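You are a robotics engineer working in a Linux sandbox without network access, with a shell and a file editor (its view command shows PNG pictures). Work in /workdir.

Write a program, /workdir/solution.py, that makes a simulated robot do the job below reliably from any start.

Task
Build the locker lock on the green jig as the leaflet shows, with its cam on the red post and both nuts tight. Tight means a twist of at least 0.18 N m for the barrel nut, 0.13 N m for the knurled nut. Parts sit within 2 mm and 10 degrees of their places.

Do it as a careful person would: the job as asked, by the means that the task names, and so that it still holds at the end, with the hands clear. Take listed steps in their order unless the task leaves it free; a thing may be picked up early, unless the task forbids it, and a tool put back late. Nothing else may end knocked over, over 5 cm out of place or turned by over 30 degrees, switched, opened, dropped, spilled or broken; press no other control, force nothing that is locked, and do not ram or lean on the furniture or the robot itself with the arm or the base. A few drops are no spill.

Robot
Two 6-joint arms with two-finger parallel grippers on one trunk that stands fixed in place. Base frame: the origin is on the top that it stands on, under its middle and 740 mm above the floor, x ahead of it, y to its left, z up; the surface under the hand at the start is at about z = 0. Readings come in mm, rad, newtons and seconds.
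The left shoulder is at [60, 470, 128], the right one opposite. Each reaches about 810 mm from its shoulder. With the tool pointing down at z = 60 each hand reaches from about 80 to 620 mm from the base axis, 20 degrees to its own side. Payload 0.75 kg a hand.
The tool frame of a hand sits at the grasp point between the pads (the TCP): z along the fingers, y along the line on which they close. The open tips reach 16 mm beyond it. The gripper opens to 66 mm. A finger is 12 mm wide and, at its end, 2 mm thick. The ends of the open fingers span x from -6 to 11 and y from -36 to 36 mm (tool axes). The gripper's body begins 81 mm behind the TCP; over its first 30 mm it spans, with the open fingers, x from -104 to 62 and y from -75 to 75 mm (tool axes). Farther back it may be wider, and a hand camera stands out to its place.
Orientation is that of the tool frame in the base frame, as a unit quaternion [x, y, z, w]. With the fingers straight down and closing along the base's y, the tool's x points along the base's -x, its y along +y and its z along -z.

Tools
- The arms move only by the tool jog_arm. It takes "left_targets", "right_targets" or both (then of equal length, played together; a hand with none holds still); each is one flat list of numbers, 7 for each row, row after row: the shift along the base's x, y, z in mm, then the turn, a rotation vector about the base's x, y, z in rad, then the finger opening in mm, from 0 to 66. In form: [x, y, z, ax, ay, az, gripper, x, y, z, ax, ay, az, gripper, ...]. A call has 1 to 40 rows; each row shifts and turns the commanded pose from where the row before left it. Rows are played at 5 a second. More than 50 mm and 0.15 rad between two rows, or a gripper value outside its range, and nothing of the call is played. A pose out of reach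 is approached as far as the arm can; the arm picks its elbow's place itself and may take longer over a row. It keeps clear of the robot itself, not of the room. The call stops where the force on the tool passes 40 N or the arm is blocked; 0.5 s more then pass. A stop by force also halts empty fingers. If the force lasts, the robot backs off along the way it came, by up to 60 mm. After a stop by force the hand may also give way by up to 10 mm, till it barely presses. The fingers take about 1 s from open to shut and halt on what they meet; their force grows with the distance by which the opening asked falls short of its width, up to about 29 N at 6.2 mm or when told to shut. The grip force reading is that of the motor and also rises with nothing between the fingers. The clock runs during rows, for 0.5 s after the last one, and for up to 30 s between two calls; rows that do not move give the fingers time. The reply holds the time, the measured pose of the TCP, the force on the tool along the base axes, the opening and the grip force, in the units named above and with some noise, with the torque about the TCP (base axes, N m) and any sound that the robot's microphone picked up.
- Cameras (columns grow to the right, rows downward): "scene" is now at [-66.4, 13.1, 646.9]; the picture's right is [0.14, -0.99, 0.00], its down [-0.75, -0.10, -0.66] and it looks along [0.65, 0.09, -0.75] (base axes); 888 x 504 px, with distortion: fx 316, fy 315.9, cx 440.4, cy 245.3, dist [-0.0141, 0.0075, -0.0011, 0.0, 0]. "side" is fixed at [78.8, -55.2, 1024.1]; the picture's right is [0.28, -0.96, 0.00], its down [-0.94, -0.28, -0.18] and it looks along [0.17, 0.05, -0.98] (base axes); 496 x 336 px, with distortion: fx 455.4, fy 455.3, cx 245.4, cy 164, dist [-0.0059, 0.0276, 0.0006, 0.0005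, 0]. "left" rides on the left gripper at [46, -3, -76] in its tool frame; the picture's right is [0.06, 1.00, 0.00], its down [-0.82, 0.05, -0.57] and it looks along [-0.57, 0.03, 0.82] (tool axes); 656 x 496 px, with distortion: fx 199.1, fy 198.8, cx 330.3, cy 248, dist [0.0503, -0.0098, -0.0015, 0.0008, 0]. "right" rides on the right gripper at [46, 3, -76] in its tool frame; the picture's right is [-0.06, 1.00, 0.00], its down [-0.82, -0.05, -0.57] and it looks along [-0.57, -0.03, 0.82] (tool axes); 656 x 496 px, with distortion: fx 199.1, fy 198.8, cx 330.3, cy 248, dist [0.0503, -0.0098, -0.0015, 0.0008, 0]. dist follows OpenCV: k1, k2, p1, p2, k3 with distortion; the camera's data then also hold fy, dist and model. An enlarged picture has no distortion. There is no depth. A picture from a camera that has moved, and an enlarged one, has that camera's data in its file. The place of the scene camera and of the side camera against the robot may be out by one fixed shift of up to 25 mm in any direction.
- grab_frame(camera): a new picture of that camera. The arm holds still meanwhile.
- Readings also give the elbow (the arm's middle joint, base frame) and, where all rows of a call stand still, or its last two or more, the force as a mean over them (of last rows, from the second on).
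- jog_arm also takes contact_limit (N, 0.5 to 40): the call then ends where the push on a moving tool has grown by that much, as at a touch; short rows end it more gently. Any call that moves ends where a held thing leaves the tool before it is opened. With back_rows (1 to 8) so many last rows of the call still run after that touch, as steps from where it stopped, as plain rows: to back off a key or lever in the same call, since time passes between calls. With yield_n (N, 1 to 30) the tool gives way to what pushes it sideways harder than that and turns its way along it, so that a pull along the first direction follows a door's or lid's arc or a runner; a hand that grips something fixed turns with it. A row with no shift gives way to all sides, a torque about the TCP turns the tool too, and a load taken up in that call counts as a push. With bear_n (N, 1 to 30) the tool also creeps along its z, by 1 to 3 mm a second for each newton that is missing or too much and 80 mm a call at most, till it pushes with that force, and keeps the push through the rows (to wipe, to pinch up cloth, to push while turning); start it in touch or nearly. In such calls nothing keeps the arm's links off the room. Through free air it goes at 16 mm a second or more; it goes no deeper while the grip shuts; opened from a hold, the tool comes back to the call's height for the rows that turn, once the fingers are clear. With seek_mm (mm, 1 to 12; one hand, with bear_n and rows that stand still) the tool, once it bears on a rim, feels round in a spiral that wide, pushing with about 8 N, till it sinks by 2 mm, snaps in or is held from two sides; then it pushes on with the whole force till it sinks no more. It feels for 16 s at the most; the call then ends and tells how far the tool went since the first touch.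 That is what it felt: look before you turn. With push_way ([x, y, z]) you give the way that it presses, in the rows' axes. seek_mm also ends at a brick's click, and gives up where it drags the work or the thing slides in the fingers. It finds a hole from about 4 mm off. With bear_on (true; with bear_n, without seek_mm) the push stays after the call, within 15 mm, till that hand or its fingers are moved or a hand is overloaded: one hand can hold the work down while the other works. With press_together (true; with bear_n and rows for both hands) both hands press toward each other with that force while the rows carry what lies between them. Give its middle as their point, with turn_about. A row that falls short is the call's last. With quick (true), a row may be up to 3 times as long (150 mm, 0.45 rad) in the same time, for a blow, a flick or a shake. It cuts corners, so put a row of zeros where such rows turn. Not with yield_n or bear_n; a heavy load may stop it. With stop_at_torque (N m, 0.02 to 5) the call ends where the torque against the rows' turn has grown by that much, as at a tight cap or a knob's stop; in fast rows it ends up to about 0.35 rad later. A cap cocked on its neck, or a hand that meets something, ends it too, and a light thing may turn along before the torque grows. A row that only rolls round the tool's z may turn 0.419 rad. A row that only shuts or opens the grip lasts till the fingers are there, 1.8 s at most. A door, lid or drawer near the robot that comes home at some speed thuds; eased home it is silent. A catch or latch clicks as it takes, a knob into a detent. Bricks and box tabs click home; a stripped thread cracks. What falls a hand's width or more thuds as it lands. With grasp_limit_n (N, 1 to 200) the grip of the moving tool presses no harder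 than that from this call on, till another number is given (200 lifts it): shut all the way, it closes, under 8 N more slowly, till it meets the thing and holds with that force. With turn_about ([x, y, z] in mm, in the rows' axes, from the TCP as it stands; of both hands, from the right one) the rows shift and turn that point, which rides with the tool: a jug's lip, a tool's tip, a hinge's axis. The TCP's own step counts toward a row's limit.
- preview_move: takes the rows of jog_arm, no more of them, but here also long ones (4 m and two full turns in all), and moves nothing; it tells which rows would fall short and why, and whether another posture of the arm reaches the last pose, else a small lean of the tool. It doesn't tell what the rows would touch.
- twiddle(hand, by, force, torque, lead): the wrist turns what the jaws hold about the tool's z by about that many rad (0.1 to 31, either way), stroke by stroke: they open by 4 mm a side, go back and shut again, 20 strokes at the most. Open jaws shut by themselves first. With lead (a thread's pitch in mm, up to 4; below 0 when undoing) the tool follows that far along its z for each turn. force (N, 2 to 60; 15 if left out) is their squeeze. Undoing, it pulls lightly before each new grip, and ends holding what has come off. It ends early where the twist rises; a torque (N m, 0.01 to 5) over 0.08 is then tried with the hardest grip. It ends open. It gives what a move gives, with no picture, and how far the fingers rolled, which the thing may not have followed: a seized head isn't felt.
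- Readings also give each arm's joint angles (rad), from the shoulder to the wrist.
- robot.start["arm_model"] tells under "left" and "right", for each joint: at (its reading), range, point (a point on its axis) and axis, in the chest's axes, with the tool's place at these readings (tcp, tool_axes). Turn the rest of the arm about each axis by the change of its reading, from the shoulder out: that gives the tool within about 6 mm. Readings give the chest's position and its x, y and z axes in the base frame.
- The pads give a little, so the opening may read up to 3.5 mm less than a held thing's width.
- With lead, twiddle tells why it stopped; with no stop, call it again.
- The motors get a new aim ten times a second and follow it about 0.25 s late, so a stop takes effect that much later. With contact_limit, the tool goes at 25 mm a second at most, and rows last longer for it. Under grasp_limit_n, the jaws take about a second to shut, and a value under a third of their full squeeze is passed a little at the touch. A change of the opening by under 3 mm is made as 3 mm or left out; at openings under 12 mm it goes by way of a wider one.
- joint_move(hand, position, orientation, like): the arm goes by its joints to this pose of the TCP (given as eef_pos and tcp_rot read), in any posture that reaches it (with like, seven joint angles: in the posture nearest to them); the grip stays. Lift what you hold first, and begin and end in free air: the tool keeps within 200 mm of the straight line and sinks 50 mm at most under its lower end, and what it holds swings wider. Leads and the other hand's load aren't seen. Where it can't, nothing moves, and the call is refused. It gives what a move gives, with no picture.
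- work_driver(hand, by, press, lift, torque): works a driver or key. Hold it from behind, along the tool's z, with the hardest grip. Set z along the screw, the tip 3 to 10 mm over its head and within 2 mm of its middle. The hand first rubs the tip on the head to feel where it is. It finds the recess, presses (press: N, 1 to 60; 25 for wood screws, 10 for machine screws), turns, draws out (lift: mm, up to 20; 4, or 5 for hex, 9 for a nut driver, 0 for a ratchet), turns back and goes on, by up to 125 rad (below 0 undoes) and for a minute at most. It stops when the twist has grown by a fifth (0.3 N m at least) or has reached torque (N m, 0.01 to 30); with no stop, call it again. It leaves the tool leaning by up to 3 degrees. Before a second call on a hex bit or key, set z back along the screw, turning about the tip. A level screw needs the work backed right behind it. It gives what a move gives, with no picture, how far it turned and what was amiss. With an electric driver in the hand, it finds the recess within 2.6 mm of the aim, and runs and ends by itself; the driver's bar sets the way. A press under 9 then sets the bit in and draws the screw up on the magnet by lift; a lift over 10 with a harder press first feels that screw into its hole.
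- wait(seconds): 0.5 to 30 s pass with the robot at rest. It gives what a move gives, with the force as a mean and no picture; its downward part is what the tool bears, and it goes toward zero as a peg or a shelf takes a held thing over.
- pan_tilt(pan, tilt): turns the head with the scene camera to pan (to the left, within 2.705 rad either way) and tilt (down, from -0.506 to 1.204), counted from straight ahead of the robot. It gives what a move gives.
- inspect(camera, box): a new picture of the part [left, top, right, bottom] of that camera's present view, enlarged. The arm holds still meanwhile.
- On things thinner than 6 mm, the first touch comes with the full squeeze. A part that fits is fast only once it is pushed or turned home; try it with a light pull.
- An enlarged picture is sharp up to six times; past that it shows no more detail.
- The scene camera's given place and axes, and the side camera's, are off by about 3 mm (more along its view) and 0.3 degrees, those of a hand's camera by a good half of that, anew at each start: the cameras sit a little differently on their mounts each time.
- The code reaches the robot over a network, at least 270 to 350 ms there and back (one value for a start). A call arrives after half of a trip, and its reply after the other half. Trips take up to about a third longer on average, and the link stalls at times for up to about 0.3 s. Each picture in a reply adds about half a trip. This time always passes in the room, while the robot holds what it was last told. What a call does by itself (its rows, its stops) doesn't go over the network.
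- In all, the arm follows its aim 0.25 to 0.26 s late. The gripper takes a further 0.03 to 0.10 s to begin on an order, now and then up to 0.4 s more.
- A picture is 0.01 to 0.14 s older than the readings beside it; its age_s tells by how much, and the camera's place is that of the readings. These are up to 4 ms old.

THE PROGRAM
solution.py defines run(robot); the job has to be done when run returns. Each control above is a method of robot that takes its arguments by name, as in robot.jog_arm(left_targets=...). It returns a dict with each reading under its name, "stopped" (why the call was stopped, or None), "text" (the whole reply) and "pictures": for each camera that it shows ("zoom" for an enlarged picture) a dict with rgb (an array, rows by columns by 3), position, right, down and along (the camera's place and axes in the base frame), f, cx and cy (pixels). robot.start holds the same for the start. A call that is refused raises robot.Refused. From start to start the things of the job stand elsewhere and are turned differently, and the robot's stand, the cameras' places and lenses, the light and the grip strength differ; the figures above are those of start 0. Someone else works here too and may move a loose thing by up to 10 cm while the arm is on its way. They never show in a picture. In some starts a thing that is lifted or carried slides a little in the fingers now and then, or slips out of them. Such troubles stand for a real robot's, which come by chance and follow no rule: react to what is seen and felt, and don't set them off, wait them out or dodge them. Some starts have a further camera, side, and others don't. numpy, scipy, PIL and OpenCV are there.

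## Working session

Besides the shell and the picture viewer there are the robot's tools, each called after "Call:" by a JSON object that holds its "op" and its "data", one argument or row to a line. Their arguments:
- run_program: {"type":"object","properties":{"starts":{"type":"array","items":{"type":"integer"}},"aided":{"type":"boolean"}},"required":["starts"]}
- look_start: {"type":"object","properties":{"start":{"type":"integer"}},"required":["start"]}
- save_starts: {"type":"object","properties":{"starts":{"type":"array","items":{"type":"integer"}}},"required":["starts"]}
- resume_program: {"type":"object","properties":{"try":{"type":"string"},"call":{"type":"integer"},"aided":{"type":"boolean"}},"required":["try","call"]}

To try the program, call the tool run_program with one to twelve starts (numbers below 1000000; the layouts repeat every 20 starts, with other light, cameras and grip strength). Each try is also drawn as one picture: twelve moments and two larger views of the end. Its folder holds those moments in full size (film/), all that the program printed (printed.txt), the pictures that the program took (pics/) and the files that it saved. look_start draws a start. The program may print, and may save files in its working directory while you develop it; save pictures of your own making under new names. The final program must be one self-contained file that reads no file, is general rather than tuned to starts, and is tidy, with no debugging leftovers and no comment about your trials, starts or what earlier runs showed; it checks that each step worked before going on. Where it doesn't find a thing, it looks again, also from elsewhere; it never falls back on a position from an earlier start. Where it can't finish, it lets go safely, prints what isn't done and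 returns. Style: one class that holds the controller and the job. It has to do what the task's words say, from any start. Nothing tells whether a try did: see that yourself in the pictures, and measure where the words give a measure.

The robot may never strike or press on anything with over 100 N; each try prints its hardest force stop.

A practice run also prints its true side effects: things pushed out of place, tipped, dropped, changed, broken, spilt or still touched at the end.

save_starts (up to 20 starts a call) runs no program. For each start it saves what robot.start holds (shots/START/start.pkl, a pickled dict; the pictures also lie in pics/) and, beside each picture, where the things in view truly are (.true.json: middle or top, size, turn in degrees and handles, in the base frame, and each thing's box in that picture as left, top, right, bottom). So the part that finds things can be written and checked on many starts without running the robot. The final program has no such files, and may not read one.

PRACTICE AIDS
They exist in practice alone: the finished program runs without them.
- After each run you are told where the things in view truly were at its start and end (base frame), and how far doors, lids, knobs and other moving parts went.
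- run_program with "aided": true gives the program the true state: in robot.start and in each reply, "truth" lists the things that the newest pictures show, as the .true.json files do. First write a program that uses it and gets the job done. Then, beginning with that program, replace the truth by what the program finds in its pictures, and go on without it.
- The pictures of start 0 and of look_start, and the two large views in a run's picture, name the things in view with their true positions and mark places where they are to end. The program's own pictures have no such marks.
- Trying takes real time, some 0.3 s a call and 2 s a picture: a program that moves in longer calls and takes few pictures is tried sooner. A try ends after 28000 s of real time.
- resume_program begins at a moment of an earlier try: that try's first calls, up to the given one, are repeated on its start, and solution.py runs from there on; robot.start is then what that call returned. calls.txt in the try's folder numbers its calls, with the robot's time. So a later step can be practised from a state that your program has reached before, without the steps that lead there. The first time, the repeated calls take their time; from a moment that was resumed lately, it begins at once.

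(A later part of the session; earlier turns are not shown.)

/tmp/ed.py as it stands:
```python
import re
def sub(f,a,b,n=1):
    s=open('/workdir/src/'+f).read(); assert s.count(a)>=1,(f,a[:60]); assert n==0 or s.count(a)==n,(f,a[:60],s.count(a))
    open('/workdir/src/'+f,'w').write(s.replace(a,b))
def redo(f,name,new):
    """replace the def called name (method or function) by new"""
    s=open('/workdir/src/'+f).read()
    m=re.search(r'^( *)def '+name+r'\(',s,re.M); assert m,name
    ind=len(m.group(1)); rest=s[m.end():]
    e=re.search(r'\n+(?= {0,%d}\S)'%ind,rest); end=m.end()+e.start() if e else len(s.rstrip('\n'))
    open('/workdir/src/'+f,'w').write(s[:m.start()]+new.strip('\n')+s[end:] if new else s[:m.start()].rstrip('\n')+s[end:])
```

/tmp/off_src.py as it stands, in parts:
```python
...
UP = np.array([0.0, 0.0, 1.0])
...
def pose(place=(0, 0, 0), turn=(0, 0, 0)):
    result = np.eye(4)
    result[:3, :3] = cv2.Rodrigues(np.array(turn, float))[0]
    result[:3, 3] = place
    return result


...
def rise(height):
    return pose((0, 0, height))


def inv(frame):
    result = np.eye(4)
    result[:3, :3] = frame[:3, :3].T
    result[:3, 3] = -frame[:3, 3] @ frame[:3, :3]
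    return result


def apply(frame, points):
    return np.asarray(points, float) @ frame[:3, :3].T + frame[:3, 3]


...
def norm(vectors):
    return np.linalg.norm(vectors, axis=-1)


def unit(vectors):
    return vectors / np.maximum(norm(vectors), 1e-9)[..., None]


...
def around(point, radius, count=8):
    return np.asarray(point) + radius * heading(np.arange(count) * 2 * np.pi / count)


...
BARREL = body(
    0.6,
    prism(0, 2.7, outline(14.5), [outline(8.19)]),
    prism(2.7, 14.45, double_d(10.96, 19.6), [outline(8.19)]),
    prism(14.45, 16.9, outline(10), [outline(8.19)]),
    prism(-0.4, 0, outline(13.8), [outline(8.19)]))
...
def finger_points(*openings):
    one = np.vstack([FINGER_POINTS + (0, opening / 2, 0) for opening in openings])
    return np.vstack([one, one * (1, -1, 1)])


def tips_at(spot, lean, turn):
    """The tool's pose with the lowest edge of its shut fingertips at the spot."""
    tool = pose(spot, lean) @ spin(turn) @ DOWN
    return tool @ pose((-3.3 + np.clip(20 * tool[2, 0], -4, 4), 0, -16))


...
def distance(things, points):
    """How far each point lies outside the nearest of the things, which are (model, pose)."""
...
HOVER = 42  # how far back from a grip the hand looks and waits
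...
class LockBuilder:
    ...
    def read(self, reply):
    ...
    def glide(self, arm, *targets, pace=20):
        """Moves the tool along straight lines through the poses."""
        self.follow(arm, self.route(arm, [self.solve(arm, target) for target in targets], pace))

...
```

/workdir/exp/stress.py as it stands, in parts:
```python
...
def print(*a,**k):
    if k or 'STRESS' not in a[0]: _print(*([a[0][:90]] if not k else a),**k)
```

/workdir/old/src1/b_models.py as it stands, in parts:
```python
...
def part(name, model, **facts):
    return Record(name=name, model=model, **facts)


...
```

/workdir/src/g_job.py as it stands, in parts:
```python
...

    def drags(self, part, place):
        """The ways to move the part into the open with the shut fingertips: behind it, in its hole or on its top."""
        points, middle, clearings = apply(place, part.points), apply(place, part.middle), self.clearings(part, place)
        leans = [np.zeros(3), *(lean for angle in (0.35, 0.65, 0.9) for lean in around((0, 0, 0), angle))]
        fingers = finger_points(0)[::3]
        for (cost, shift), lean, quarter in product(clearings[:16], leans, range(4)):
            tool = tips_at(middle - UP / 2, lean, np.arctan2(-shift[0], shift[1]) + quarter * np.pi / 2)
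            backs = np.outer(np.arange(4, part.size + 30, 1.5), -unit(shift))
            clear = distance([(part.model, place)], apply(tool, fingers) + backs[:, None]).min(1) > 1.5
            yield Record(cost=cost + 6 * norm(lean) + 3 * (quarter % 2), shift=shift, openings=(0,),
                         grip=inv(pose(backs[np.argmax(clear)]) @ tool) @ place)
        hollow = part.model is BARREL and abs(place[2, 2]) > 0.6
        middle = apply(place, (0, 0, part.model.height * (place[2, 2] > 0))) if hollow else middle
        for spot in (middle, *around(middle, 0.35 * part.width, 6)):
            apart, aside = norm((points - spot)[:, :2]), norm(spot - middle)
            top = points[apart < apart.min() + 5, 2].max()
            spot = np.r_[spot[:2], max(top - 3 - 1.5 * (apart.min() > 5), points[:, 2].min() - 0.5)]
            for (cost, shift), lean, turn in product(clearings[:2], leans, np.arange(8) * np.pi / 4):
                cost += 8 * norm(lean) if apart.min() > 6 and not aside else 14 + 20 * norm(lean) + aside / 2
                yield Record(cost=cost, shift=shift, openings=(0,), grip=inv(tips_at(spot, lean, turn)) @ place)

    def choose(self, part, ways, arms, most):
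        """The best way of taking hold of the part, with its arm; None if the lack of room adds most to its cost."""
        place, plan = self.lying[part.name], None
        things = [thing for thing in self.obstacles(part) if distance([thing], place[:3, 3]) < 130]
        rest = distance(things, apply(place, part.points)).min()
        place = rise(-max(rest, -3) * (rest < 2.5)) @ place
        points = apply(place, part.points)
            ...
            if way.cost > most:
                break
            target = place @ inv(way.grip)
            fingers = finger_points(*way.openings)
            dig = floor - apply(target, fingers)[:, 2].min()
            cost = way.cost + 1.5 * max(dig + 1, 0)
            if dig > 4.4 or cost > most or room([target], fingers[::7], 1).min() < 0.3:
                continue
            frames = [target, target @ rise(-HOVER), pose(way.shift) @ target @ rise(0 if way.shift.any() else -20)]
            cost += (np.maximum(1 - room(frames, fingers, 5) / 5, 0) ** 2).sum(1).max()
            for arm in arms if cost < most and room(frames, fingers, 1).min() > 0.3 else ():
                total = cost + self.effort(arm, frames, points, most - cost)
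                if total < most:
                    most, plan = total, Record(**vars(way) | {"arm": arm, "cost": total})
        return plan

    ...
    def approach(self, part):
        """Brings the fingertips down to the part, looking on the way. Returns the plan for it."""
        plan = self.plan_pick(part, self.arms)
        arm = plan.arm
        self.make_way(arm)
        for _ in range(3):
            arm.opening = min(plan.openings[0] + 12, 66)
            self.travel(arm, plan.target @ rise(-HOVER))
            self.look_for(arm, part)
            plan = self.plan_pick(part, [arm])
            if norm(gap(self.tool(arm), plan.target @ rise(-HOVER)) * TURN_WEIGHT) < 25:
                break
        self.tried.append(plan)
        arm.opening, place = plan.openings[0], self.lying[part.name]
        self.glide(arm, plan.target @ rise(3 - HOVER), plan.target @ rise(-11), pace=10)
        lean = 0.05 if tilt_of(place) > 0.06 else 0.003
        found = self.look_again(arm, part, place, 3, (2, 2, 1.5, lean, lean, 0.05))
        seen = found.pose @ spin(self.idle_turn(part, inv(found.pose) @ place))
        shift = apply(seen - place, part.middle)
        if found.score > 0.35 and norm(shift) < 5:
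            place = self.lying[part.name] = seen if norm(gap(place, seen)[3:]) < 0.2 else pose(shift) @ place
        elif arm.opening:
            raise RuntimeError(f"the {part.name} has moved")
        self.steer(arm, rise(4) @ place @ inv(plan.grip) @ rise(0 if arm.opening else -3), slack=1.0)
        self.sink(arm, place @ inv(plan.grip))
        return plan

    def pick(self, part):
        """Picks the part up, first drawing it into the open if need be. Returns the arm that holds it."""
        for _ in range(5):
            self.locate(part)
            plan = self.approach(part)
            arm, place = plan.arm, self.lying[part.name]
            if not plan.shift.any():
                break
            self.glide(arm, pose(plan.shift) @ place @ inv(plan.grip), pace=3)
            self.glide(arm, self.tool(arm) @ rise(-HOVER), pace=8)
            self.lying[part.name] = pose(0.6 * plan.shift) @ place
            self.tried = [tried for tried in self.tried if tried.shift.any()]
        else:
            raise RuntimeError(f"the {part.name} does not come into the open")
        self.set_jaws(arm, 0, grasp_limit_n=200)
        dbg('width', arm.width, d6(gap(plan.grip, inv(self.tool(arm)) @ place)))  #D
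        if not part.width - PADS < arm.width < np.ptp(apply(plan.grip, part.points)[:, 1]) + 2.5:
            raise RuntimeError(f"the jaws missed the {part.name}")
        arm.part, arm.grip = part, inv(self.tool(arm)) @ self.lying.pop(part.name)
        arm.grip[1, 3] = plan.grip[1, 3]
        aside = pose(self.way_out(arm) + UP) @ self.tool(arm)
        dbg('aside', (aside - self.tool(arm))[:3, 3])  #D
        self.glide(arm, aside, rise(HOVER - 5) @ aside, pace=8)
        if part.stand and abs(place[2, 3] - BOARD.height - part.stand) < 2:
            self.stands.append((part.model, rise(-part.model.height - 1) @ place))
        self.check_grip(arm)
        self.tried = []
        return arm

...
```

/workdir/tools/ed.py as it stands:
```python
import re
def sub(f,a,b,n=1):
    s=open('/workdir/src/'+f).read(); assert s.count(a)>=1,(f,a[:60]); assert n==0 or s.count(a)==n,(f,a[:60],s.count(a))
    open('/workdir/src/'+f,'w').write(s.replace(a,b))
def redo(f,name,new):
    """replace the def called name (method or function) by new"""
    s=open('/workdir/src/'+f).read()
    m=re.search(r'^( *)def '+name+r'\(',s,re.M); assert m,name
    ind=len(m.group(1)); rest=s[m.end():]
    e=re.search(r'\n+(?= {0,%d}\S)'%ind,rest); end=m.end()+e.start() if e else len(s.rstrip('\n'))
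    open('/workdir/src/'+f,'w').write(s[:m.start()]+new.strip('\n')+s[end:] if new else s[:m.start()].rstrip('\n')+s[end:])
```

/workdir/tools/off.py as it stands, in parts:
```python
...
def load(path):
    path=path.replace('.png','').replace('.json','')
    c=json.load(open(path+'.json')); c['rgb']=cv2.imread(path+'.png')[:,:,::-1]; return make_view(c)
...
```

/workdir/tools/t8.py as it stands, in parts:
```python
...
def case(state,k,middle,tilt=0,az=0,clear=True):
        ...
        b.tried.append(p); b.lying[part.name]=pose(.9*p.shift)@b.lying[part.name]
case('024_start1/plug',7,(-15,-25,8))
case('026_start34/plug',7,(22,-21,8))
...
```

Call:
{"op": "run_program", "data": {
  "starts": [60,62,63,64,65,66,68,69,70,71,72,76],
  "aided": true
}}

```text
start 60: the program ran to its end; ended at 1114 s after 643 calls; force stops 0; side effects: none; picture: runs/030_start60/film.png
truly, at the start (base frame, mm): locker plug middle [173.0, 222.0, 17.0], turned -6.0 degrees; threaded barrel middle [219.0, 237.0, 9.0], turned 173.0 degrees; door plate middle [337.0, 238.0, 21.0], turned -112.0 degrees; large washer middle [277.0, -140.0, 20.0], turned -80.0 degrees; drive washer middle [287.0, -194.0, 20.0], turned -80.0 degrees; locking cam middle [314.0, -245.0, 21.0], turned -80.0 degrees; barrel nut middle [420.0, -125.0, 4.0], turned -144.0 degrees; knurled nut middle [421.0, -323.0, 5.0], turned -96.0 degrees; washer board middle [312.0, -190.0, 10.0], turned -80.0 degrees; locker parts board middle [363.0, 228.0, 10.0], turned -112.0 degrees; leaflet middle [593.0, -98.0, 133.0], turned -82.0 degrees
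truly, at the end (base frame, mm): locker plug middle [315.0, -10.0, 46.0], turned 87.0 degrees; threaded barrel middle [315.0, -10.0, 40.0], turned -98.0 degrees; door plate middle [315.0, -10.0, 35.0], turned -89.0 degrees; large washer middle [315.0, -10.0, 38.0], turned -79.0 degrees; drive washer middle [315.0, -10.0, 50.0], turned -94.0 degrees; locking cam middle [338.0, -10.0, 52.0], turned -89.0 degrees; barrel nut middle [315.0, -10.0, 42.0], turned -23.0 degrees; knurled nut middle [315.0, -10.0, 58.0], turned 67.0 degrees; locker parts board middle [363.0, 228.0, 10.0], turned -112.0 degrees; washer board middle [312.0, -190.0, 10.0], turned -80.0 degrees; sealed carton middle [670.0, 424.0, 98.0], turned -99.0 degrees; sealed carton middle [670.0, -460.0, 33.0], turned -86.0 degrees; sealed carton middle [670.0, 430.0, 33.0], turned -94.0 degrees; leaflet middle [593.0, -98.0, 133.0], turned -82.0 degrees
Setback: the barrel is not where it was.
The lock is built.

start 62: the program ran to its end; ended at 1030 s after 598 calls; force stops 0; side effects: none; picture: runs/030_start62/film.png
truly, at the start (base frame, mm): locker plug middle [274.0, 179.0, 27.0], turned -89.0 degrees; threaded barrel middle [333.0, 132.0, 9.0], turned -1.0 degrees; door plate middle [190.0, 248.0, 21.0], turned -88.0 degrees; large washer middle [297.0, -84.0, 20.0], turned -83.0 degrees; drive washer middle [304.0, -139.0, 20.0], turned -83.0 degrees; locking cam middle [329.0, -191.0, 21.0], turned -83.0 degrees; barrel nut middle [161.0, -293.0, 4.0], turned -121.0 degrees; knurled nut middle [143.0, 10.0, 5.0], turned -113.0 degrees; washer board middle [330.0, -136.0, 10.0], turned -83.0 degrees; leaflet middle [515.0, -16.0, 133.0], turned -88.0 degrees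; locker parts board middle [218.0, 249.0, 10.0], turned -88.0 degrees
truly, at the end (base frame, mm): locker plug middle [265.0, 40.0, 46.0], turned -92.0 degrees; threaded barrel middle [265.0, 40.0, 40.0], turned 82.0 degrees; door plate middle [265.0, 40.0, 35.0], turned -90.0 degrees; large washer middle [265.0, 40.0, 38.0], turned -81.0 degrees; drive washer middle [265.0, 40.0, 50.0], turned -92.0 degrees; locking cam middle [288.0, 41.0, 52.0], turned -88.0 degrees; barrel nut middle [265.0, 40.0, 42.0], turned 41.0 degrees; knurled nut middle [265.0, 40.0, 58.0], turned 62.0 degrees; sealed carton middle [620.0, 474.0, 98.0], turned -99.0 degrees; sealed carton middle [620.0, 480.0, 33.0], turned -94.0 degrees; locker parts board middle [218.0, 249.0, 10.0], turned -88.0 degrees; sealed carton middle [620.0, -410.0, 33.0], turned -86.0 degrees; washer board middle [330.0, -136.0, 10.0], turned -83.0 degrees; sealed carton middle [620.0, -725.0, 33.0], turned -94.0 degrees
The lock is built.

start 63: the program ran to its end; ended at 2006 s after 1090 calls; force stops 0; side effects: none; picture: runs/030_start63/film.png
truly, at the start (base frame, mm): locker plug middle [249.0, 88.0, 8.0], turned 179.0 degrees; threaded barrel middle [420.0, 270.0, 9.0], turned -11.0 degrees; door plate middle [180.0, 202.0, 21.0], turned -87.0 degrees; large washer middle [273.0, -172.0, 20.0], turned -111.0 degrees; drive washer middle [253.0, -224.0, 20.0], turned -111.0 degrees; locking cam middle [251.0, -282.0, 21.0], turned -111.0 degrees; barrel nut middle [353.0, -48.0, 4.0], turned 154.0 degrees; knurled nut middle [271.0, 33.0, 15.0], turned 148.0 degrees; washer board middle [277.0, -233.0, 10.0], turned -111.0 degrees; leaflet middle [517.0, -72.0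, 133.0], turned -94.0 degrees; locker parts board middle [208.0, 203.0, 10.0], turned -87.0 degrees; sealed carton middle [570.0, 424.0, 98.0], turned -99.0 degrees; sealed carton middle [570.0, -460.0, 33.0], turned -86.0 degrees; sealed carton middle [570.0, 430.0, 33.0], turned -94.0 degrees
truly, at the end (base frame, mm): locker plug middle [215.0, -10.0, 46.0], turned -93.0 degrees; threaded barrel middle [215.0, -10.0, 40.0], turned -98.0 degrees; door plate middle [215.0, -10.0, 35.0], turned -90.0 degrees; large washer middle [215.0, -10.0, 38.0], turned -91.0 degrees; drive washer middle [215.0, -10.0, 50.0], turned -93.0 degrees; locking cam middle [237.0, -10.0, 52.0], turned -90.0 degrees; barrel nut middle [215.0, -10.0, 42.0], turned 36.0 degrees; knurled nut middle [215.0, -10.0, 58.0], turned 171.0 degrees; sealed carton middle [570.0, 424.0, 98.0], turned -99.0 degrees; sealed carton middle [570.0, -460.0, 33.0], turned -86.0 degrees; sealed carton middle [570.0, 430.0, 33.0], turned -94.0 degrees; washer board middle [277.0, -233.0, 10.0], turned -111.0 degrees; locker parts board middle [208.0, 203.0, 10.0], turned -87.0 degrees; sealed carton middle [570.0, -775.0, 33.0], turned -94.0 degrees; leaflet middle [517.0, -72.0, 133.0], turned -94.0 degrees
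Setback: the barrel is not where it was.
Setback: the large washer slipped out of the fingers.
Setback: the knurled nut finds no thread and has to be turned over.
The lock is built.

start 64: the program ran to its end; ended at 1574 s after 1175 calls; force stops 1, the hardest at 40 N; side effects: none; picture: runs/030_start64/film.png
truly, at the start (base frame, mm): locker plug middle [16.0, 181.0, 17.0], turned 164.0 degrees; threaded barrel middle [80.0, 347.0, 15.0], turned -20.0 degrees; door plate middle [91.0, 253.0, 21.0], turned -93.0 degrees; large washer middle [110.0, -120.0, 20.0], turned -90.0 degrees; drive washer middle [110.0, -175.0, 20.0], turned -90.0 degrees; locking cam middle [128.0, -230.0, 21.0], turned -90.0 degrees; barrel nut middle [188.0, -49.0, 4.0], turned -29.0 degrees; knurled nut middle [-18.0, -135.0, 5.0], turned -27.0 degrees; sealed carton middle [470.0, 474.0, 98.0], turned -99.0 degrees; sealed carton middle [470.0, -410.0, 33.0], turned -86.0 degrees; sealed carton middle [470.0, 480.0, 33.0], turned -94.0 degrees; sealed carton middle [470.0, -725.0, 33.0], turned -94.0 degrees; leaflet middle [353.0, 105.0, 133.0], turned -94.0 degrees; locker parts board middle [119.0, 251.0, 10.0], turned -93.0 degrees; washer board middle [136.0, -175.0, 10.0], turned -90.0 degrees
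truly, at the end (base frame, mm): locker plug middle [115.0, 40.0, 46.0], turned 88.0 degrees; threaded barrel middle [115.0, 40.0, 40.0], turned -97.0 degrees; door plate middle [115.0, 40.0, 35.0], turned -90.0 degrees; large washer middle [115.0, 40.0, 38.0], turned -115.0 degrees; drive washer middle [115.0, 40.0, 50.0], turned -89.0 degrees; locking cam middle [138.0, 41.0, 52.0], turned -88.0 degrees; barrel nut middle [115.0, 40.0, 42.0], turned -79.0 degrees; knurled nut middle [115.0, 40.0, 58.0], turned -156.0 degrees; sealed carton middle [470.0, 474.0, 98.0], turned -99.0 degrees; sealed carton middle [470.0, 480.0, 33.0], turned -94.0 degrees; sealed carton middle [470.0, -410.0, 33.0], turned -86.0 degrees; sealed carton middle [470.0, -725.0, 33.0], turned -94.0 degrees; locker parts board middle [119.0, 251.0, 10.0], turned -93.0 degrees; leaflet middle [353.0, 105.0, 133.0], turned -94.0 degrees; washer board middle [136.0, -175.0, 10.0], turned -90.0 degrees
Setback: the knurled nut finds no thread and has to be turned over.
Setback: the left arm did not get there: stopped in row 5 (left hand): the force on the to
The lock is built.

start 65: the program ran to its end; ended at 1218 s after 677 calls; force stops 0; side effects: none; picture: runs/030_start65/film.png
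truly, at the start (base frame, mm): locker plug middle [214.0, 135.0, 27.0], turned 72.0 degrees; threaded barrel middle [189.0, 356.0, 9.0], turned -141.0 degrees; door plate middle [151.0, 161.0, 21.0], turned -90.0 degrees; large washer middle [179.0, -179.0, 20.0], turned -93.0 degrees; drive washer middle [176.0, -234.0, 20.0], turned -93.0 degrees; locking cam middle [191.0, -290.0, 21.0], turned -93.0 degrees; barrel nut middle [247.0, -115.0, 4.0], turned 87.0 degrees; knurled nut middle [-8.0, -120.0, 5.0], turned -150.0 degrees; leaflet middle [430.0, 77.0, 133.0], turned -101.0 degrees; washer board middle [202.0, -236.0, 10.0], turned -93.0 degrees; locker parts board middle [179.0, 161.0, 10.0], turned -90.0 degrees; sealed carton middle [520.0, 424.0, 98.0], turned -99.0 degrees; sealed carton middle [520.0, 430.0, 33.0], turned -94.0 degrees; sealed carton middle [520.0, -460.0, 33.0], turned -86.0 degrees
truly, at the end (base frame, mm): locker plug middle [165.0, -10.0, 46.0], turned 86.0 degrees; threaded barrel middle [165.0, -10.0, 40.0], turned 81.0 degrees; door plate middle [165.0, -10.0, 35.0], turned -90.0 degrees; large washer middle [165.0, -9.0, 38.0], turned -97.0 degrees; drive washer middle [165.0, -10.0, 50.0], turned -96.0 degrees; locking cam middle [188.0, -10.0, 52.0], turned -91.0 degrees; barrel nut middle [165.0, -10.0, 42.0], turned -141.0 degrees; knurled nut middle [165.0, -10.0, 58.0], turned 98.0 degrees; sealed carton middle [520.0, 424.0, 98.0], turned -99.0 degrees; sealed carton middle [520.0, 430.0, 33.0], turned -94.0 degrees; sealed carton middle [520.0, -460.0, 33.0], turned -86.0 degrees; washer board middle [202.0, -236.0, 10.0], turned -93.0 degrees; sealed carton middle [520.0, -775.0, 33.0], turned -94.0 degrees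; locker parts board middle [179.0, 161.0, 10.0], turned -90.0 degrees; leaflet middle [430.0, 77.0, 133.0], turned -101.0 degrees
Setback: the plug is not where it was.
The lock is built.

start 66: the program ran to its end; ended at 951 s after 557 calls; force stops 0; side effects: none; picture: runs/030_start66/film.png
truly, at the start (base frame, mm): locker plug middle [362.0, 57.0, 17.0], turned -116.0 degrees; threaded barrel middle [365.0, 160.0, 9.0], turned 30.0 degrees; door plate middle [147.0, 244.0, 21.0], turned -74.0 degrees; large washer middle [204.0, -144.0, 20.0], turned -87.0 degrees; drive washer middle [206.0, -199.0, 20.0], turned -87.0 degrees; locking cam middle [228.0, -253.0, 21.0], turned -87.0 degrees; barrel nut middle [348.0, -51.0, 4.0], turned -124.0 degrees; knurled nut middle [338.0, -104.0, 5.0], turned 144.0 degrees; locker parts board middle [173.0, 252.0, 10.0], turned -74.0 degrees; washer board middle [232.0, -198.0, 10.0], turned -87.0 degrees; leaflet middle [560.0, 106.0, 133.0], turned -85.0 degrees
truly, at the end (base frame, mm): locker plug middle [265.0, 40.0, 46.0], turned -93.0 degrees; threaded barrel middle [265.0, 40.0, 40.0], turned 81.0 degrees; door plate middle [265.0, 40.0, 35.0], turned -90.0 degrees; large washer middle [266.0, 40.0, 38.0], turned -90.0 degrees; drive washer middle [265.0, 40.0, 50.0], turned -94.0 degrees; locking cam middle [288.0, 40.0, 52.0], turned -90.0 degrees; barrel nut middle [265.0, 40.0, 42.0], turned -22.0 degrees; knurled nut middle [265.0, 40.0, 58.0], turned 48.0 degrees; sealed carton middle [620.0, 474.0, 98.0], turned -99.0 degrees; sealed carton middle [620.0, 480.0, 33.0], turned -94.0 degrees; sealed carton middle [620.0, -410.0, 33.0], turned -86.0 degrees;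 locker parts board middle [173.0, 252.0, 10.0], turned -74.0 degrees; washer board middle [232.0, -198.0, 10.0], turned -87.0 degrees; sealed carton middle [620.0, -725.0, 33.0], turned -94.0 degrees; leaflet middle [560.0, 106.0, 133.0], turned -85.0 degrees
Setback: the knurled nut slipped out of the fingers.
The lock is built.

start 68: the program ran to its end; ended at 2373 s after 1092 calls; force stops 0; side effects: none; picture: runs/030_start68/film.png
truly, at the start (base frame, mm): locker plug middle [410.0, 69.0, 17.0], turned -51.0 degrees; threaded barrel middle [226.0, -14.0, 9.0], turned 65.0 degrees; door plate middle [307.0, 190.0, 21.0], turned -90.0 degrees; large washer middle [341.0, -133.0, 20.0], turned -103.0 degrees; drive washer middle [328.0, -186.0, 20.0], turned -103.0 degrees; locking cam middle [333.0, -244.0, 21.0], turned -103.0 degrees; barrel nut middle [177.0, 90.0, 4.0], turned 35.0 degrees; knurled nut middle [200.0, -75.0, 5.0], turned 81.0 degrees; locker parts board middle [335.0, 190.0, 10.0], turned -90.0 degrees; washer board middle [353.0, -192.0, 10.0], turned -103.0 degrees; leaflet middle [591.0, -33.0, 133.0], turned -99.0 degrees
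truly, at the end (base frame, mm): locker plug middle [315.0, -10.0, 45.0], turned -92.0 degrees; threaded barrel middle [315.0, -10.0, 40.0], turned -100.0 degrees; door plate middle [315.0, -10.0, 35.0], turned -90.0 degrees; large washer middle [315.0, -10.0, 38.0], turned -166.0 degrees; drive washer middle [338.0, -8.0, 9.0], turned -81.0 degrees; locking cam middle [333.0, -244.0, 21.0], turned -103.0 degrees; barrel nut middle [315.0, -10.0, 42.0], turned 158.0 degrees; knurled nut middle [200.0, -75.0, 5.0], turned 81.0 degrees; washer board middle [353.0, -192.0, 10.0], turned -103.0 degrees; leaflet middle [591.0, -33.0, 133.0], turned -99.0 degrees; locker parts board middle [335.0, 190.0, 10.0], turned -90.0 degrees; sealed carton middle [670.0, 424.0, 98.0], turned -99.0 degrees; sealed carton middle [670.0, 430.0, 33.0], turned -94.0 degrees
Setback: the plug is not where it was.
Setback: there is no room to get at the drive washer.
Setback: the drive washer is not where it was.
Setback: the drive washer is not where it was.
Setback: there is no room to get at the drive washer.
Setback: there is no room to get at the drive washer.
Setback: there is no room to get at the drive washer.
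END:

start 69: the program ran to its end; ended at 1349 s after 769 calls; force stops 0; side effects: none; picture: runs/030_start69/film.png
truly, at the start (base frame, mm): locker plug middle [209.0, 322.0, 8.0], turned 67.0 degrees; threaded barrel middle [283.0, 45.0, 15.0], turned -128.0 degrees; door plate middle [242.0, 200.0, 21.0], turned -54.0 degrees; large washer middle [119.0, -116.0, 20.0], turned -104.0 degrees; drive washer middle [105.0, -169.0, 20.0], turned -104.0 degrees; locking cam middle [110.0, -227.0, 21.0], turned -104.0 degrees; barrel nut middle [128.0, -168.0, 14.0], turned 136.0 degrees; knurled nut middle [298.0, -382.0, 5.0], turned -83.0 degrees; leaflet middle [493.0, -97.0, 133.0], turned -93.0 degrees; locker parts board middle [265.0, 216.0, 10.0], turned -54.0 degrees; washer board middle [130.0, -175.0, 10.0], turned -104.0 degrees; sealed carton middle [570.0, 424.0, 98.0], turned -99.0 degrees; sealed carton middle [570.0, 430.0, 33.0], turned -94.0 degrees
truly, at the end (base frame, mm): locker plug middle [215.0, -10.0, 46.0], turned -93.0 degrees; threaded barrel middle [215.0, -10.0, 40.0], turned 82.0 degrees; door plate middle [215.0, -10.0, 35.0], turned -90.0 degrees; large washer middle [215.0, -10.0, 38.0], turned -136.0 degrees; drive washer middle [215.0, -10.0, 50.0], turned -95.0 degrees; locking cam middle [237.0, -10.0, 52.0], turned -89.0 degrees; barrel nut middle [215.0, -10.0, 42.0], turned 160.0 degrees; knurled nut middle [215.0, -10.0, 58.0], turned 88.0 degrees; sealed carton middle [570.0, 424.0, 98.0], turned -99.0 degrees; sealed carton middle [570.0, -460.0, 33.0], turned -86.0 degrees; sealed carton middle [570.0, 430.0, 33.0], turned -94.0 degrees; locker parts board middle [265.0, 216.0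, 10.0], turned -54.0 degrees; sealed carton middle [570.0, -775.0, 33.0], turned -94.0 degrees; washer board middle [130.0, -178.0, 10.0], turned -105.0 degrees; leaflet middle [493.0, -97.0, 133.0], turned -93.0 degrees
The lock is built.

start 70: the program ran to its end; ended at 1133 s after 641 calls; force stops 0; side effects: none; picture: runs/030_start70/film.png
truly, at the start (base frame, mm): locker plug middle [308.0, 319.0, 17.0], turned -109.0 degrees; threaded barrel middle [135.0, 32.0, 9.0], turned 140.0 degrees; door plate middle [262.0, 176.0, 21.0], turned -103.0 degrees; large washer middle [94.0, -152.0, 20.0], turned -82.0 degrees; drive washer middle [101.0, -207.0, 20.0], turned -82.0 degrees; locking cam middle [127.0, -259.0, 21.0], turned -82.0 degrees; barrel nut middle [323.0, -240.0, 4.0], turned -27.0 degrees; knurled nut middle [273.0, 12.0, 13.0], turned 22.0 degrees; leaflet middle [490.0, -3.0, 133.0], turned -91.0 degrees; locker parts board middle [289.0, 170.0, 10.0], turned -103.0 degrees; washer board middle [127.0, -203.0, 10.0], turned -82.0 degrees; sealed carton middle [570.0, 424.0, 98.0], turned -99.0 degrees; sealed carton middle [570.0, 430.0, 33.0], turned -94.0 degrees
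truly, at the end (base frame, mm): locker plug middle [215.0, -10.0, 46.0], turned -92.0 degrees; threaded barrel middle [215.0, -10.0, 40.0], turned -99.0 degrees; door plate middle [215.0, -10.0, 35.0], turned -90.0 degrees; large washer middle [215.0, -10.0, 38.0], turned -85.0 degrees; drive washer middle [215.0, -10.0, 50.0], turned -94.0 degrees; locking cam middle [238.0, -10.0, 52.0], turned -90.0 degrees; barrel nut middle [215.0, -10.0, 42.0], turned 99.0 degrees; knurled nut middle [215.0, -10.0, 58.0], turned -176.0 degrees; sealed carton middle [570.0, 424.0, 98.0], turned -99.0 degrees; sealed carton middle [570.0, -460.0, 33.0], turned -86.0 degrees; sealed carton middle [570.0, 430.0, 33.0], turned -94.0 degrees; locker parts board middle [289.0, 170.0, 10.0], turned -103.0 degrees; washer board middle [127.0, -203.0, 10.0], turned -82.0 degrees; sealed carton middle [570.0, -775.0, 33.0], turned -94.0 degrees
Setback: the barrel is not where it was.
The lock is built.

start 71: the program ran to its end; ended at 801 s after 499 calls; force stops 0; side effects: none; picture: runs/030_start71/film.png
truly, at the start (base frame, mm): locker plug middle [356.0, 103.0, 17.0], turned 35.0 degrees; threaded barrel middle [452.0, -20.0, 9.0], turned -148.0 degrees; door plate middle [203.0, 166.0, 21.0], turned -74.0 degrees; large washer middle [368.0, -184.0, 20.0], turned -110.0 degrees; drive washer middle [349.0, -236.0, 20.0], turned -110.0 degrees; locking cam middle [348.0, -294.0, 21.0], turned -110.0 degrees; barrel nut middle [97.0, -47.0, 4.0], turned 70.0 degrees; knurled nut middle [219.0, -51.0, 5.0], turned 6.0 degrees; locker parts board middle [230.0, 173.0, 10.0], turned -74.0 degrees; washer board middle [374.0, -245.0, 10.0], turned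 -110.0 degrees; leaflet middle [615.0, -17.0, 133.0], turned -88.0 degrees
truly, at the end (base frame, mm): locker plug middle [315.0, -10.0, 46.0], turned 87.0 degrees; threaded barrel middle [315.0, -10.0, 40.0], turned -99.0 degrees; door plate middle [315.0, -10.0, 35.0], turned -90.0 degrees; large washer middle [315.0, -10.0, 38.0], turned -111.0 degrees; drive washer middle [315.0, -10.0, 50.0], turned -94.0 degrees; locking cam middle [337.0, -10.0, 52.0], turned -90.0 degrees; barrel nut middle [315.0, -10.0, 42.0], turned 160.0 degrees; knurled nut middle [315.0, -10.0, 58.0], turned 107.0 degrees; washer board middle [374.0, -245.0, 10.0], turned -110.0 degrees; sealed carton middle [670.0, 424.0, 98.0], turned -99.0 degrees; sealed carton middle [670.0, -460.0, 33.0], turned -86.0 degrees; sealed carton middle [670.0, 430.0, 33.0], turned -94.0 degrees; locker parts board middle [230.0, 173.0, 10.0], turned -74.0 degrees
The lock is built.

start 72: the program ran to its end; ended at 1185 s after 908 calls; force stops 0; side effects: none; picture: runs/030_start72/film.png
truly, at the start (base frame, mm): locker plug middle [227.0, 200.0, 17.0], turned 42.0 degrees; threaded barrel middle [166.0, 340.0, 14.0], turned -13.0 degrees; door plate middle [72.0, 281.0, 21.0], turned -119.0 degrees; large washer middle [99.0, -83.0, 20.0], turned -97.0 degrees; drive washer middle [93.0, -138.0, 20.0], turned -97.0 degrees; locking cam middle [105.0, -195.0, 21.0], turned -97.0 degrees; barrel nut middle [-5.0, -166.0, 4.0], turned -57.0 degrees; knurled nut middle [72.0, -334.0, 5.0], turned -86.0 degrees; leaflet middle [403.0, 55.0, 133.0], turned -93.0 degrees; sealed carton middle [470.0, 474.0, 98.0], turned -99.0 degrees; washer board middle [119.0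, -141.0, 10.0], turned -97.0 degrees; sealed carton middle [470.0, 480.0, 33.0], turned -94.0 degrees; locker parts board middle [97.0, 268.0, 10.0], turned -119.0 degrees
truly, at the end (base frame, mm): locker plug middle [115.0, 40.0, 46.0], turned -93.0 degrees; threaded barrel middle [115.0, 40.0, 40.0], turned 81.0 degrees; door plate middle [115.0, 40.0, 35.0], turned -90.0 degrees; large washer middle [115.0, 40.0, 38.0], turned -98.0 degrees; drive washer middle [115.0, 40.0, 50.0], turned -95.0 degrees; locking cam middle [138.0, 39.0, 52.0], turned -91.0 degrees; barrel nut middle [115.0, 40.0, 42.0], turned 160.0 degrees; knurled nut middle [115.0, 40.0, 58.0], turned 43.0 degrees; sealed carton middle [470.0, 474.0, 98.0], turned -99.0 degrees; sealed carton middle [470.0, 480.0, 33.0], turned -94.0 degrees; sealed carton middle [470.0, -410.0, 33.0], turned -86.0 degrees; sealed carton middle [470.0, -725.0, 33.0], turned -94.0 degrees; locker parts board middle [97.0, 268.0, 10.0], turned -119.0 degrees; leaflet middle [403.0, 55.0, 133.0], turned -93.0 degrees; washer board middle [118.0, -141.0, 10.0], turned -97.0 degrees
Setback: the cam slipped out of the fingers.
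The lock is built.

start 76: the program ran to its end; ended at 1154 s after 659 calls; force stops 0; side effects: none; picture: runs/030_start76/film.png
truly, at the start (base frame, mm): locker plug middle [349.0, 94.0, 17.0], turned 71.0 degrees; threaded barrel middle [368.0, -171.0, 9.0], turned -136.0 degrees; door plate middle [126.0, 157.0, 21.0], turned -78.0 degrees; large washer middle [218.0, -140.0, 20.0], turned -86.0 degrees; drive washer middle [222.0, -195.0, 20.0], turned -86.0 degrees; locking cam middle [244.0, -249.0, 21.0], turned -86.0 degrees; barrel nut middle [151.0, -152.0, 4.0], turned 40.0 degrees; knurled nut middle [357.0, -246.0, 5.0], turned -51.0 degrees; washer board middle [248.0, -193.0, 10.0], turned -86.0 degrees; leaflet middle [525.0, -75.0, 133.0], turned -88.0 degrees; locker parts board middle [154.0, 163.0, 10.0], turned -78.0 degrees; sealed carton middle [570.0, 424.0, 98.0], turned -99.0 degrees; sealed carton middle [570.0, 430.0, 33.0], turned -94.0 degrees; sealed carton middle [570.0, -460.0, 33.0], turned -86.0 degrees
truly, at the end (base frame, mm): locker plug middle [215.0, -10.0, 46.0], turned 88.0 degrees; threaded barrel middle [215.0, -10.0, 40.0], turned 81.0 degrees; door plate middle [215.0, -10.0, 35.0], turned -90.0 degrees; large washer middle [215.0, -10.0, 38.0], turned -87.0 degrees; drive washer middle [215.0, -10.0, 50.0], turned -94.0 degrees; locking cam middle [238.0, -10.0, 52.0], turned -89.0 degrees; barrel nut middle [215.0, -10.0, 42.0], turned -80.0 degrees; knurled nut middle [215.0, -10.0, 58.0], turned 86.0 degrees; sealed carton middle [570.0, 424.0, 98.0], turned -99.0 degrees; sealed carton middle [570.0, -460.0, 33.0], turned -86.0 degrees; sealed carton middle [570.0, 430.0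, 33.0], turned -94.0 degrees; washer board middle [248.0, -193.0, 10.0], turned -86.0 degrees; sealed carton middle [570.0, -775.0, 33.0], turned -94.0 degrees; locker parts board middle [154.0, 163.0, 10.0], turned -78.0 degrees; leaflet middle [525.0, -75.0, 133.0], turned -88.0 degrees
The lock is built.
```

```bash
cd /workdir; python - <<'E'
import pickle,glob,numpy as np
for d in sorted(glob.glob('runs/0[23][09]_*')):
    L=pickle.load(open(d+'/log.pkl','rb')); seq=[]; cur={}
    for i,l in enumerate(L):
        t=l[2].get('truth')
        if isinstance(t,list):
            cur.update({x['name']:x for x in t})
            b,p=cur.get('threaded barrel'),cur.get('door plate')
            if b and p and abs(p['centre'][2]-35)<.6 and abs(b['centre'][2]-40)<1:
                s=(int((b['yaw']+180)%180-90),int((p['yaw']+180)%180-90))
                if not seq or seq[-1]!=s: seq.append(s)
    print(d[5:],' '.join(f'{a}/{b}' for a,b in (seq if len(seq)<14 else seq[:7]+seq[-7:])))
print(b)
E
grep 'stroke\|tighten' runs/030_start68/debug.txt | sed -E 's/\[ *[-0-9. ]+\] yaw [-0-9.]+ lean \[[^]]*\]//' | cut -c1-120
```

```text
029_start41 0/0 1/0 -9/0 -8/0 -9/0 -8/0 -9/0 -9/0 -8/1 -9/0 -8/0 -8/1 -8/0 -9/0
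029_start43 0/0 -9/-1 -9/0 -8/-1 -8/0 -9/0 -8/0 -8/1 -9/0 -9/-1 -10/-1 -10/0 -9/0 -8/0
029_start44 1/0 -8/0 -9/-1 -8/-1 -8/0 -8/-1 -9/0 -9/0 -9/-1 -10/-1 -10/0 -9/0 -8/0 -9/0
029_start47 0/0 -1/0 -8/-1 -8/0 -9/-1 -9/0 -8/-1 -9/-1 -8/-1 -8/1 -9/0 -9/-1 -10/-1 -9/0
029_start49 -2/0 -8/0 -8/-1 -9/-1 -8/-1 -9/0 -8/0 -8/1 -9/0 -9/-1 -10/-1 -9/0 -10/0 -9/0
029_start52 0/0 -1/0 -8/0 -10/-1 -9/-1 -8/-1 -8/0 -10/0 -10/-1 -10/0 -10/-1 -9/0 -9/-1 -9/0
029_start53 0/0 -1/0 -8/-1 -9/-1 -9/0 -8/-1 -7/-1 -9/-1 -9/0 -8/1 -9/0 -10/-1 -10/0 -9/0
029_start54 0/0 -1/0 -8/0 -9/0 -8/0 -9/0 -9/-1 -9/0 -8/1 -9/0 -9/-1 -10/-1 -9/0 -8/0
029_start55 0/0 1/0 2/0 -9/-1 -8/-1 -8/0 -9/-1 -8/0 -8/1 -9/0 -10/-1 -9/0 -8/0 -9/0
029_start57 0/0 -1/0 -8/0 -9/-1 -8/0 -8/-1 -8/0 -8/1 -9/0 -9/-1 -10/-1 -10/0 -9/0
029_start58 0/0 -1/0 -9/0 -8/0 -8/-1 -9/-1 -8/0 -9/0 -10/0 -9/0 -8/0 -9/0 -8/0 -8/1
029_start59 0/0 -8/-1 -9/-1 -8/0 -9/-1 -8/-1 -10/-1 -8/0 -8/1 -9/-1 -10/-1 -9/0 -8/0 -9/0
030_start60 0/0 -9/0 -9/-1 -10/-1 -8/-1 -8/0 -9/0 -10/-1 -10/0 -9/0 -10/-1 -10/0 -9/0 -8/1
030_start62 0/0 -1/0 -9/0 -8/0 -8/-1 -9/-1 -9/0 -9/0 -9/-1 -10/-1 -9/0 -8/1 -9/0 -8/0
030_start63 0/0 2/0 -9/-1 -8/0 -9/-1 -8/0 -9/0 -10/-1 -9/-1 -9/0 -8/0 -8/1 -9/0 -8/0
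030_start64 0/0 1/0 -7/0 -9/-1 -8/-1 -8/0 -9/0 -8/0 -7/0 -8/0 -7/1 -7/0 -8/0 -7/0
030_start65 1/0 0/0 -8/0 -9/-1 -9/0 -9/-1 -9/0 -8/1 -9/0 -10/-1 -10/0 -9/0 -8/1 -9/0
030_start66 0/0 -9/-1 -8/-1 -9/0 -9/-1 -8/0 -9/0 -9/0 -8/0 -9/0 -9/-1 -9/0 -8/0 -9/0
030_start68 0/0 -8/0 -9/-1 -8/-1 -9/0 -9/-1 -9/0 -8/-1 -9/0 -10/-1 -10/0
030_start69 0/0 -8/0 -9/-1 -9/0 -8/-1 -8/0 -8/1 -10/-1 -10/0 -9/0 -8/0
030_start70 0/0 -9/-1 -8/0 -8/-1 -9/-1 -8/-1 -8/0 -9/0 -8/1 -9/0 -10/-1 -9/0 -10/0 -9/0
030_start71 0/0 -8/-1 -8/0 -8/-1 -9/0 -8/1 -10/-1 -10/0 -9/0 -10/-1 -9/0 -9/-1 -9/0
030_start72 -1/0 -9/-1 -8/-1 -8/0 -10/-1 -9/-1 -8/-1 -9/0 -9/-1 -10/-1 -10/0 -9/0 -8/0 -9/0
030_start76 0/0 1/0 0/0 -9/-1 -9/0 -9/-1 -9/0 -10/0 -9/0 -10/0 -9/0 -9/-1 -8/0 -9/0
{'name': 'threaded barrel', 'centre': [215.0, -10.0, 40.0], 'size': [29.0, 29.0, 17.0], 'yaw': 81.0, 'tilt': 0, 'foot_top_z': [31.0, 48.0]}
[415] stroke 31.74 False -2.79  w 25.90 0.04 -1.80 [-129.0, -93.0, -99.0, -103.0, -103.0]
[423] stroke 24.03 False -2.79  w 26.50 0.01 6.60 [-69.0, -92.0, -99.0, -103.0, -103.0]
[431] stroke 17.09 False -2.78  w 26.50 -0.01 1.10 [-9.0, -92.0, -99.0, -103.0, -103.0]
[438] stroke 10.20 False -2.79  w 26.50 0.03 11.10 [51.0, -92.0, -99.0, -103.0, -103.0]
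[444] stroke 3.36 True -1.72  w 26.50 -0.15 1.10 [173.0, -92.0, -98.0, -103.0, -103.0]
[446]   tighten -1.72 0.09 lag -21.23 w 26.10  [172.0, -92.0, -99.0, -103.0, -103.0]
[447]   tighten -1.75 0.14 lag -26.88 w 26.10  [171.0, -92.0, -99.0, -103.0, -103.0]
[448]   tighten -1.78 0.25 lag -24.36 w 26.10  [169.0, -92.0, -99.0, -103.0, -103.0]
[449]   tighten -1.81 0.26 lag -30.32 w 26.10  [167.0, -92.0, -99.0, -103.0, -103.0]
[450]   tighten -1.84 0.28 lag -28.07 w 26.10  [166.0, -92.0, -100.0, -103.0, -103.0]
[451]   tighten -1.86 0.32 lag -33.97 w 26.10  [164.0, -92.0, -100.0, -103.0, -103.0]
[452]   tighten -1.89 0.28 lag -37.91 w 26.10  [163.0, -92.0, -100.0, -103.0, -103.0]
[453]   tighten -1.93 0.30 lag -31.69 w 26.10  [161.0, -92.0, -100.0, -103.0, -103.0]
[454]   tighten -1.94 0.41 lag -45.76 w 26.10  [160.0, -92.0, -100.0, -103.0, -103.0]
[455]   tighten -1.98 0.43 lag -35.67 w 26.10  [158.0, -92.0, -100.0, -103.0, -103.0]
```

```bash
cd /workdir; python - <<'E'
exec(open('tools/ed.py').read())
redo('g_job.py','drags','''
    def drags(self, part, place):
        """The ways to move the part into the open with the fingertips: from behind, by its hole or by its top.

        From behind it may also be one finger of the open jaws, which gets into narrower gaps.
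        """
        points, middle, clearings = apply(place, part.points), apply(place, part.middle), self.clearings(part, place)
        leans = [np.zeros(3), *(lean for angle in (0.35, 0.65, 0.9) for lean in around((0, 0, 0), angle))]
        for opening, side, count in ((0, 0, 25), (66, -34, 9), (66, 34, 9)):
            fingers = finger_points(opening)[::3]
            for (cost, shift), lean, quarter in product(clearings[:16], leans[:count], range(4)):
                turn = np.arctan2(-shift[0], shift[1]) + quarter * np.pi / 2
                tool = tips_at(middle - 2 * UP, lean, turn) @ pose((0, side, 0))
                backs = np.outer(np.arange(4, part.size + 30, 1.5), -unit(shift))
                clear = distance([(part.model, place)], apply(tool, fingers) + backs[:, None] + UP).min(1) > 1.5
                yield Record(cost=cost + 6 * norm(lean) + 3 * (quarter % 2) + opening / 20, shift=shift,
                             openings=(opening,), grip=inv(pose(backs[np.argmax(clear)]) @ tool) @ place)
        hollow = part.model is BARREL and abs(place[2, 2]) > 0.6
        middle = apply(place, (0, 0, part.model.height * (place[2, 2] > 0))) if hollow else middle
        for spot in (middle, *around(middle, 0.35 * part.width, 6)):
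            apart, aside = norm((points - spot)[:, :2]), norm(spot - middle)
            top = points[apart < apart.min() + 5, 2].max()
            spot = np.r_[spot[:2], max(top - 3 - 1.5 * (apart.min() > 5), points[:, 2].min() - 0.5)]
            for (cost, shift), lean, turn in product(clearings[:2], leans, np.arange(8) * np.pi / 4):
                cost += 8 * norm(lean) if apart.min() > 6 and not aside else 14 + 20 * norm(lean) + aside / 2
                yield Record(cost=cost, shift=shift, openings=(0,), grip=inv(tips_at(spot, lean, turn)) @ place)
''')
sub('g_job.py','''            frames = [target, target @ rise(-HOVER), pose(way.shift) @ target @ rise(0 if way.shift.any() else -20)]
''','''            frames = [target, target @ rise(-HOVER), target @ rise(-20)]
            frames += [pose(share * way.shift) @ target for share in (0.5, 1) if way.shift.any()]
''')
sub('g_job.py','''        elif arm.opening:
''','''        elif not plan.shift.any():
''')
sub('g_job.py','rise(0 if arm.opening else -3)','rise(-3 * plan.shift.any())')
sub('g_job.py','self.glide(arm, pose(plan.shift) @ place @ inv(plan.grip), pace=3)','self.glide(arm, pose(plan.shift - UP) @ place @ inv(plan.grip), pace=3)')
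s=open('tools/t8.py').read(); s=s[:s.index("case('024_start1/plug'")]
s+='''
for st in ('030_start68/drive_washer','030_start72/drive_washer'):
  case(st,5,(23.3,2,8))
  case(st,5,(22,-9,8))
case('030_start68/drive_washer',5,(31,6,8))
case('030_start68/drive_washer',5,(10,25,8))
case('030_start68/drive_washer',5,(-20,15,8))
case('030_start68/barrel_nut',4,(29,3,8))
case('030_start68/large_washer',3,(29,3,8))
case('030_start70/knurled_nut',7,(26,8,8))
case('026_start34/plug',7,(22,-21,8))
'''
open('tools/t8.py','w').write(s)
E
python tools/t8.py; grep -h 'STRESS DROP drive' runs/0*/debug.txt | cut -c1-70
```

```text
030_start68 drive washer [23.  2.  9.] right cost 49.5 tip [-34. -19.  -2.] lean [0. 0.] shift [ 0. 32.] pitch 0 9.4s
    drive washer [23. 31.  9.] left cost 28.0 tip [  1. -19.   0.] lean [32. 32.] shift [ 0. 32.] pitch 52 6.2s
    drive washer [23. 60.  9.] left cost 11.0 tip [-2. -2. -3.] lean [10. 10.] shift [0. 0.] pitch 15 0.7s
030_start68 drive washer [22. -9.  9.] right cost 45.4 tip [ 4. -3.  0.] lean [ 25. -25.] shift [ 30. -12.] pitch 37 8.3s
    drive washer [ 49. -20.   9.] right cost 22.4 tip [-1.  4. -1.] lean [  7. -26.] shift [0. 0.] pitch 28 1.4s
030_start72 drive washer [23.  2.  9.] left cost 51.6 tip [-34. -17.  -1.] lean [ 0. 20.] shift [ 0. 32.] pitch 20 11.9s
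    drive washer [23. 31.  9.] left cost 27.3 tip [  1. -19.   0.] lean [32. 32.] shift [ 0. 32.] pitch 52 6.1s
    drive washer [23. 60.  9.] left cost 11.5 tip [-2. -2. -3.] lean [10. 10.] shift [0. 0.] pitch 15 0.9s
030_start72 drive washer [22. -9.  9.] right cost 44.3 tip [ 4. -3.  0.] lean [ 25. -25.] shift [ 30. -12.] pitch 37 9.0s
    drive washer [ 49. -20.   9.] right cost 21.7 tip [-1.  4. -1.] lean [  7. -26.] shift [0. 0.] pitch 28 1.7s
030_start68 drive washer [31.  6.  9.] left cost 45.8 tip [0. 7. 0.] lean [25. 25.] shift [23. 23.] pitch 37 11.0s
    drive washer [51. 26.  9.] left cost 13.1 tip [-2. -2. -3.] lean [10. 10.] shift [0. 0.] pitch 15 0.8s
030_start68 drive washer [10. 25.  9.] left cost 58.1 tip [ 8. -3.  1.] lean [32. 32.] shift [30. 12.] pitch 52 8.8s
    drive washer [37. 36.  9.] left cost 22.0 tip [-3. -2. -1.] lean [23. 13.] shift [0. 0.] pitch 28 1.1s
030_start68 drive washer [-20.  15.   9.] left cost 30.5 tip [  0. -19.  -2.] lean [-35.   0.] shift [ 0. 20.] pitch 37 6.3s
    drive washer [-20.  33.   9.] left cost 32.7 tip [33. 19.  7.] lean [-14.  14.] shift [ -0. -20.] pitch 20 7.5s
    drive washer [-20.  15.   9.] right cost 31.0 tip [  0. -18.  -2.] lean [-35.  -0.] shift [ 0. 20.] pitch 37 6.8s
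    drive washer [-20.  33.   9.] left cost 33.2 tip [-7.  0. -2.] lean [-20.   0.] shift [-32.   0.] pitch 20 7.5s
030_start68 barrel nut [29.  3. 12.] left cost 31.8 tip [-34.  23.  -1.] lean [ 0. 20.] shift [ -0. -20.] pitch 20 8.3s
    barrel nut [ 29. -15.  12.] right cost 15.5 tip [0. 4. 1.] lean [ 25. -25.] shift [ 30. -12.] pitch 37 4.2s
    barrel nut [ 56. -26.  12.] right cost 4.8 tip [ 0. -3. -2.] lean [-0. -0.] shift [0. 0.] pitch 0 0.2s
030_start68 large washer [29.  3.  9.] left cost 35.6 tip [-34.  23.  -1.] lean [ 0. 20.] shift [ -0. -20.] pitch 20 8.6s
    large washer [ 29. -15.   9.] right cost 23.7 tip [0. 4. 0.] lean [ 25. -25.] shift [ 14. -14.] pitch 37 5.6s
    large washer [ 42. -28.   9.] right cost 44.5 tip [-3.  3.  0.] lean [ 31. -31.] shift [0. 0.] pitch 50 1.3s
030_start70 knurled nut [26.  8. 12.] left cost 46.7 tip [0. 7. 3.] lean [25. 25.] shift [23. 23.] pitch 37 11.5s
    knurled nut [46. 28. 12.] left cost 20.8 tip [-1. -1. -2.] lean [19. 19.] shift [0. 0.] pitch 28 0.8s
026_start34 knurled nut [ 22. -21.  12.] right cost 13.5 tip [-48.  -0.  -2.] lean [-0.  0.] shift [20.  0.] pitch 0 4.8s
    knurled nut [ 40. -21.  12.] right cost 0.0 tip [-2. -3. -2.] lean [-0. -0.] shift [0. 0.] pitch 0 0.2s
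[452] STRESS DROP drive washer [26.24  2.01 73.75] yaw 90.1 lean [ 0.1
[470] STRESS DROP drive washer [-0.   -0.89 65.51] yaw -0.3 lean [0.2 
[423] STRESS DROP drive washer [24.92 -3.25 72.48] yaw 90.1 lean [ 0.1
[425] STRESS DROP drive washer [25.1   1.81 73.98] yaw -0.1 lean [ 0.2
[394] STRESS DROP drive washer [ 0.63  0.77 66.89] yaw -0.3 lean [0.1 
[613] STRESS DROP drive washer [-20.68 -14.75  71.63] yaw -1.1 lean [-
[391] STRESS DROP drive washer [26.99  2.39 72.32] yaw 90.1 lean [-0.3
[398] STRESS DROP drive washer [-0.82 -0.42 65.76] yaw -1.2 lean [-0.3
[736] STRESS DROP drive washer [  35.74 -250.51   60.29] yaw 26.2 lean
[426] STRESS DROP drive washer [25.51  6.32 73.65] yaw -0.2 lean [-0. 
[476] STRESS DROP drive washer [-1.04  0.91 70.05] yaw -2.1 lean [ 0.5
[398] STRESS DROP drive washer [-113.42 -195.75   59.94] yaw 7.6 lean 
[349] STRESS DROP drive washer [   8.26 -183.86   59.26] yaw 94.0 lean
```

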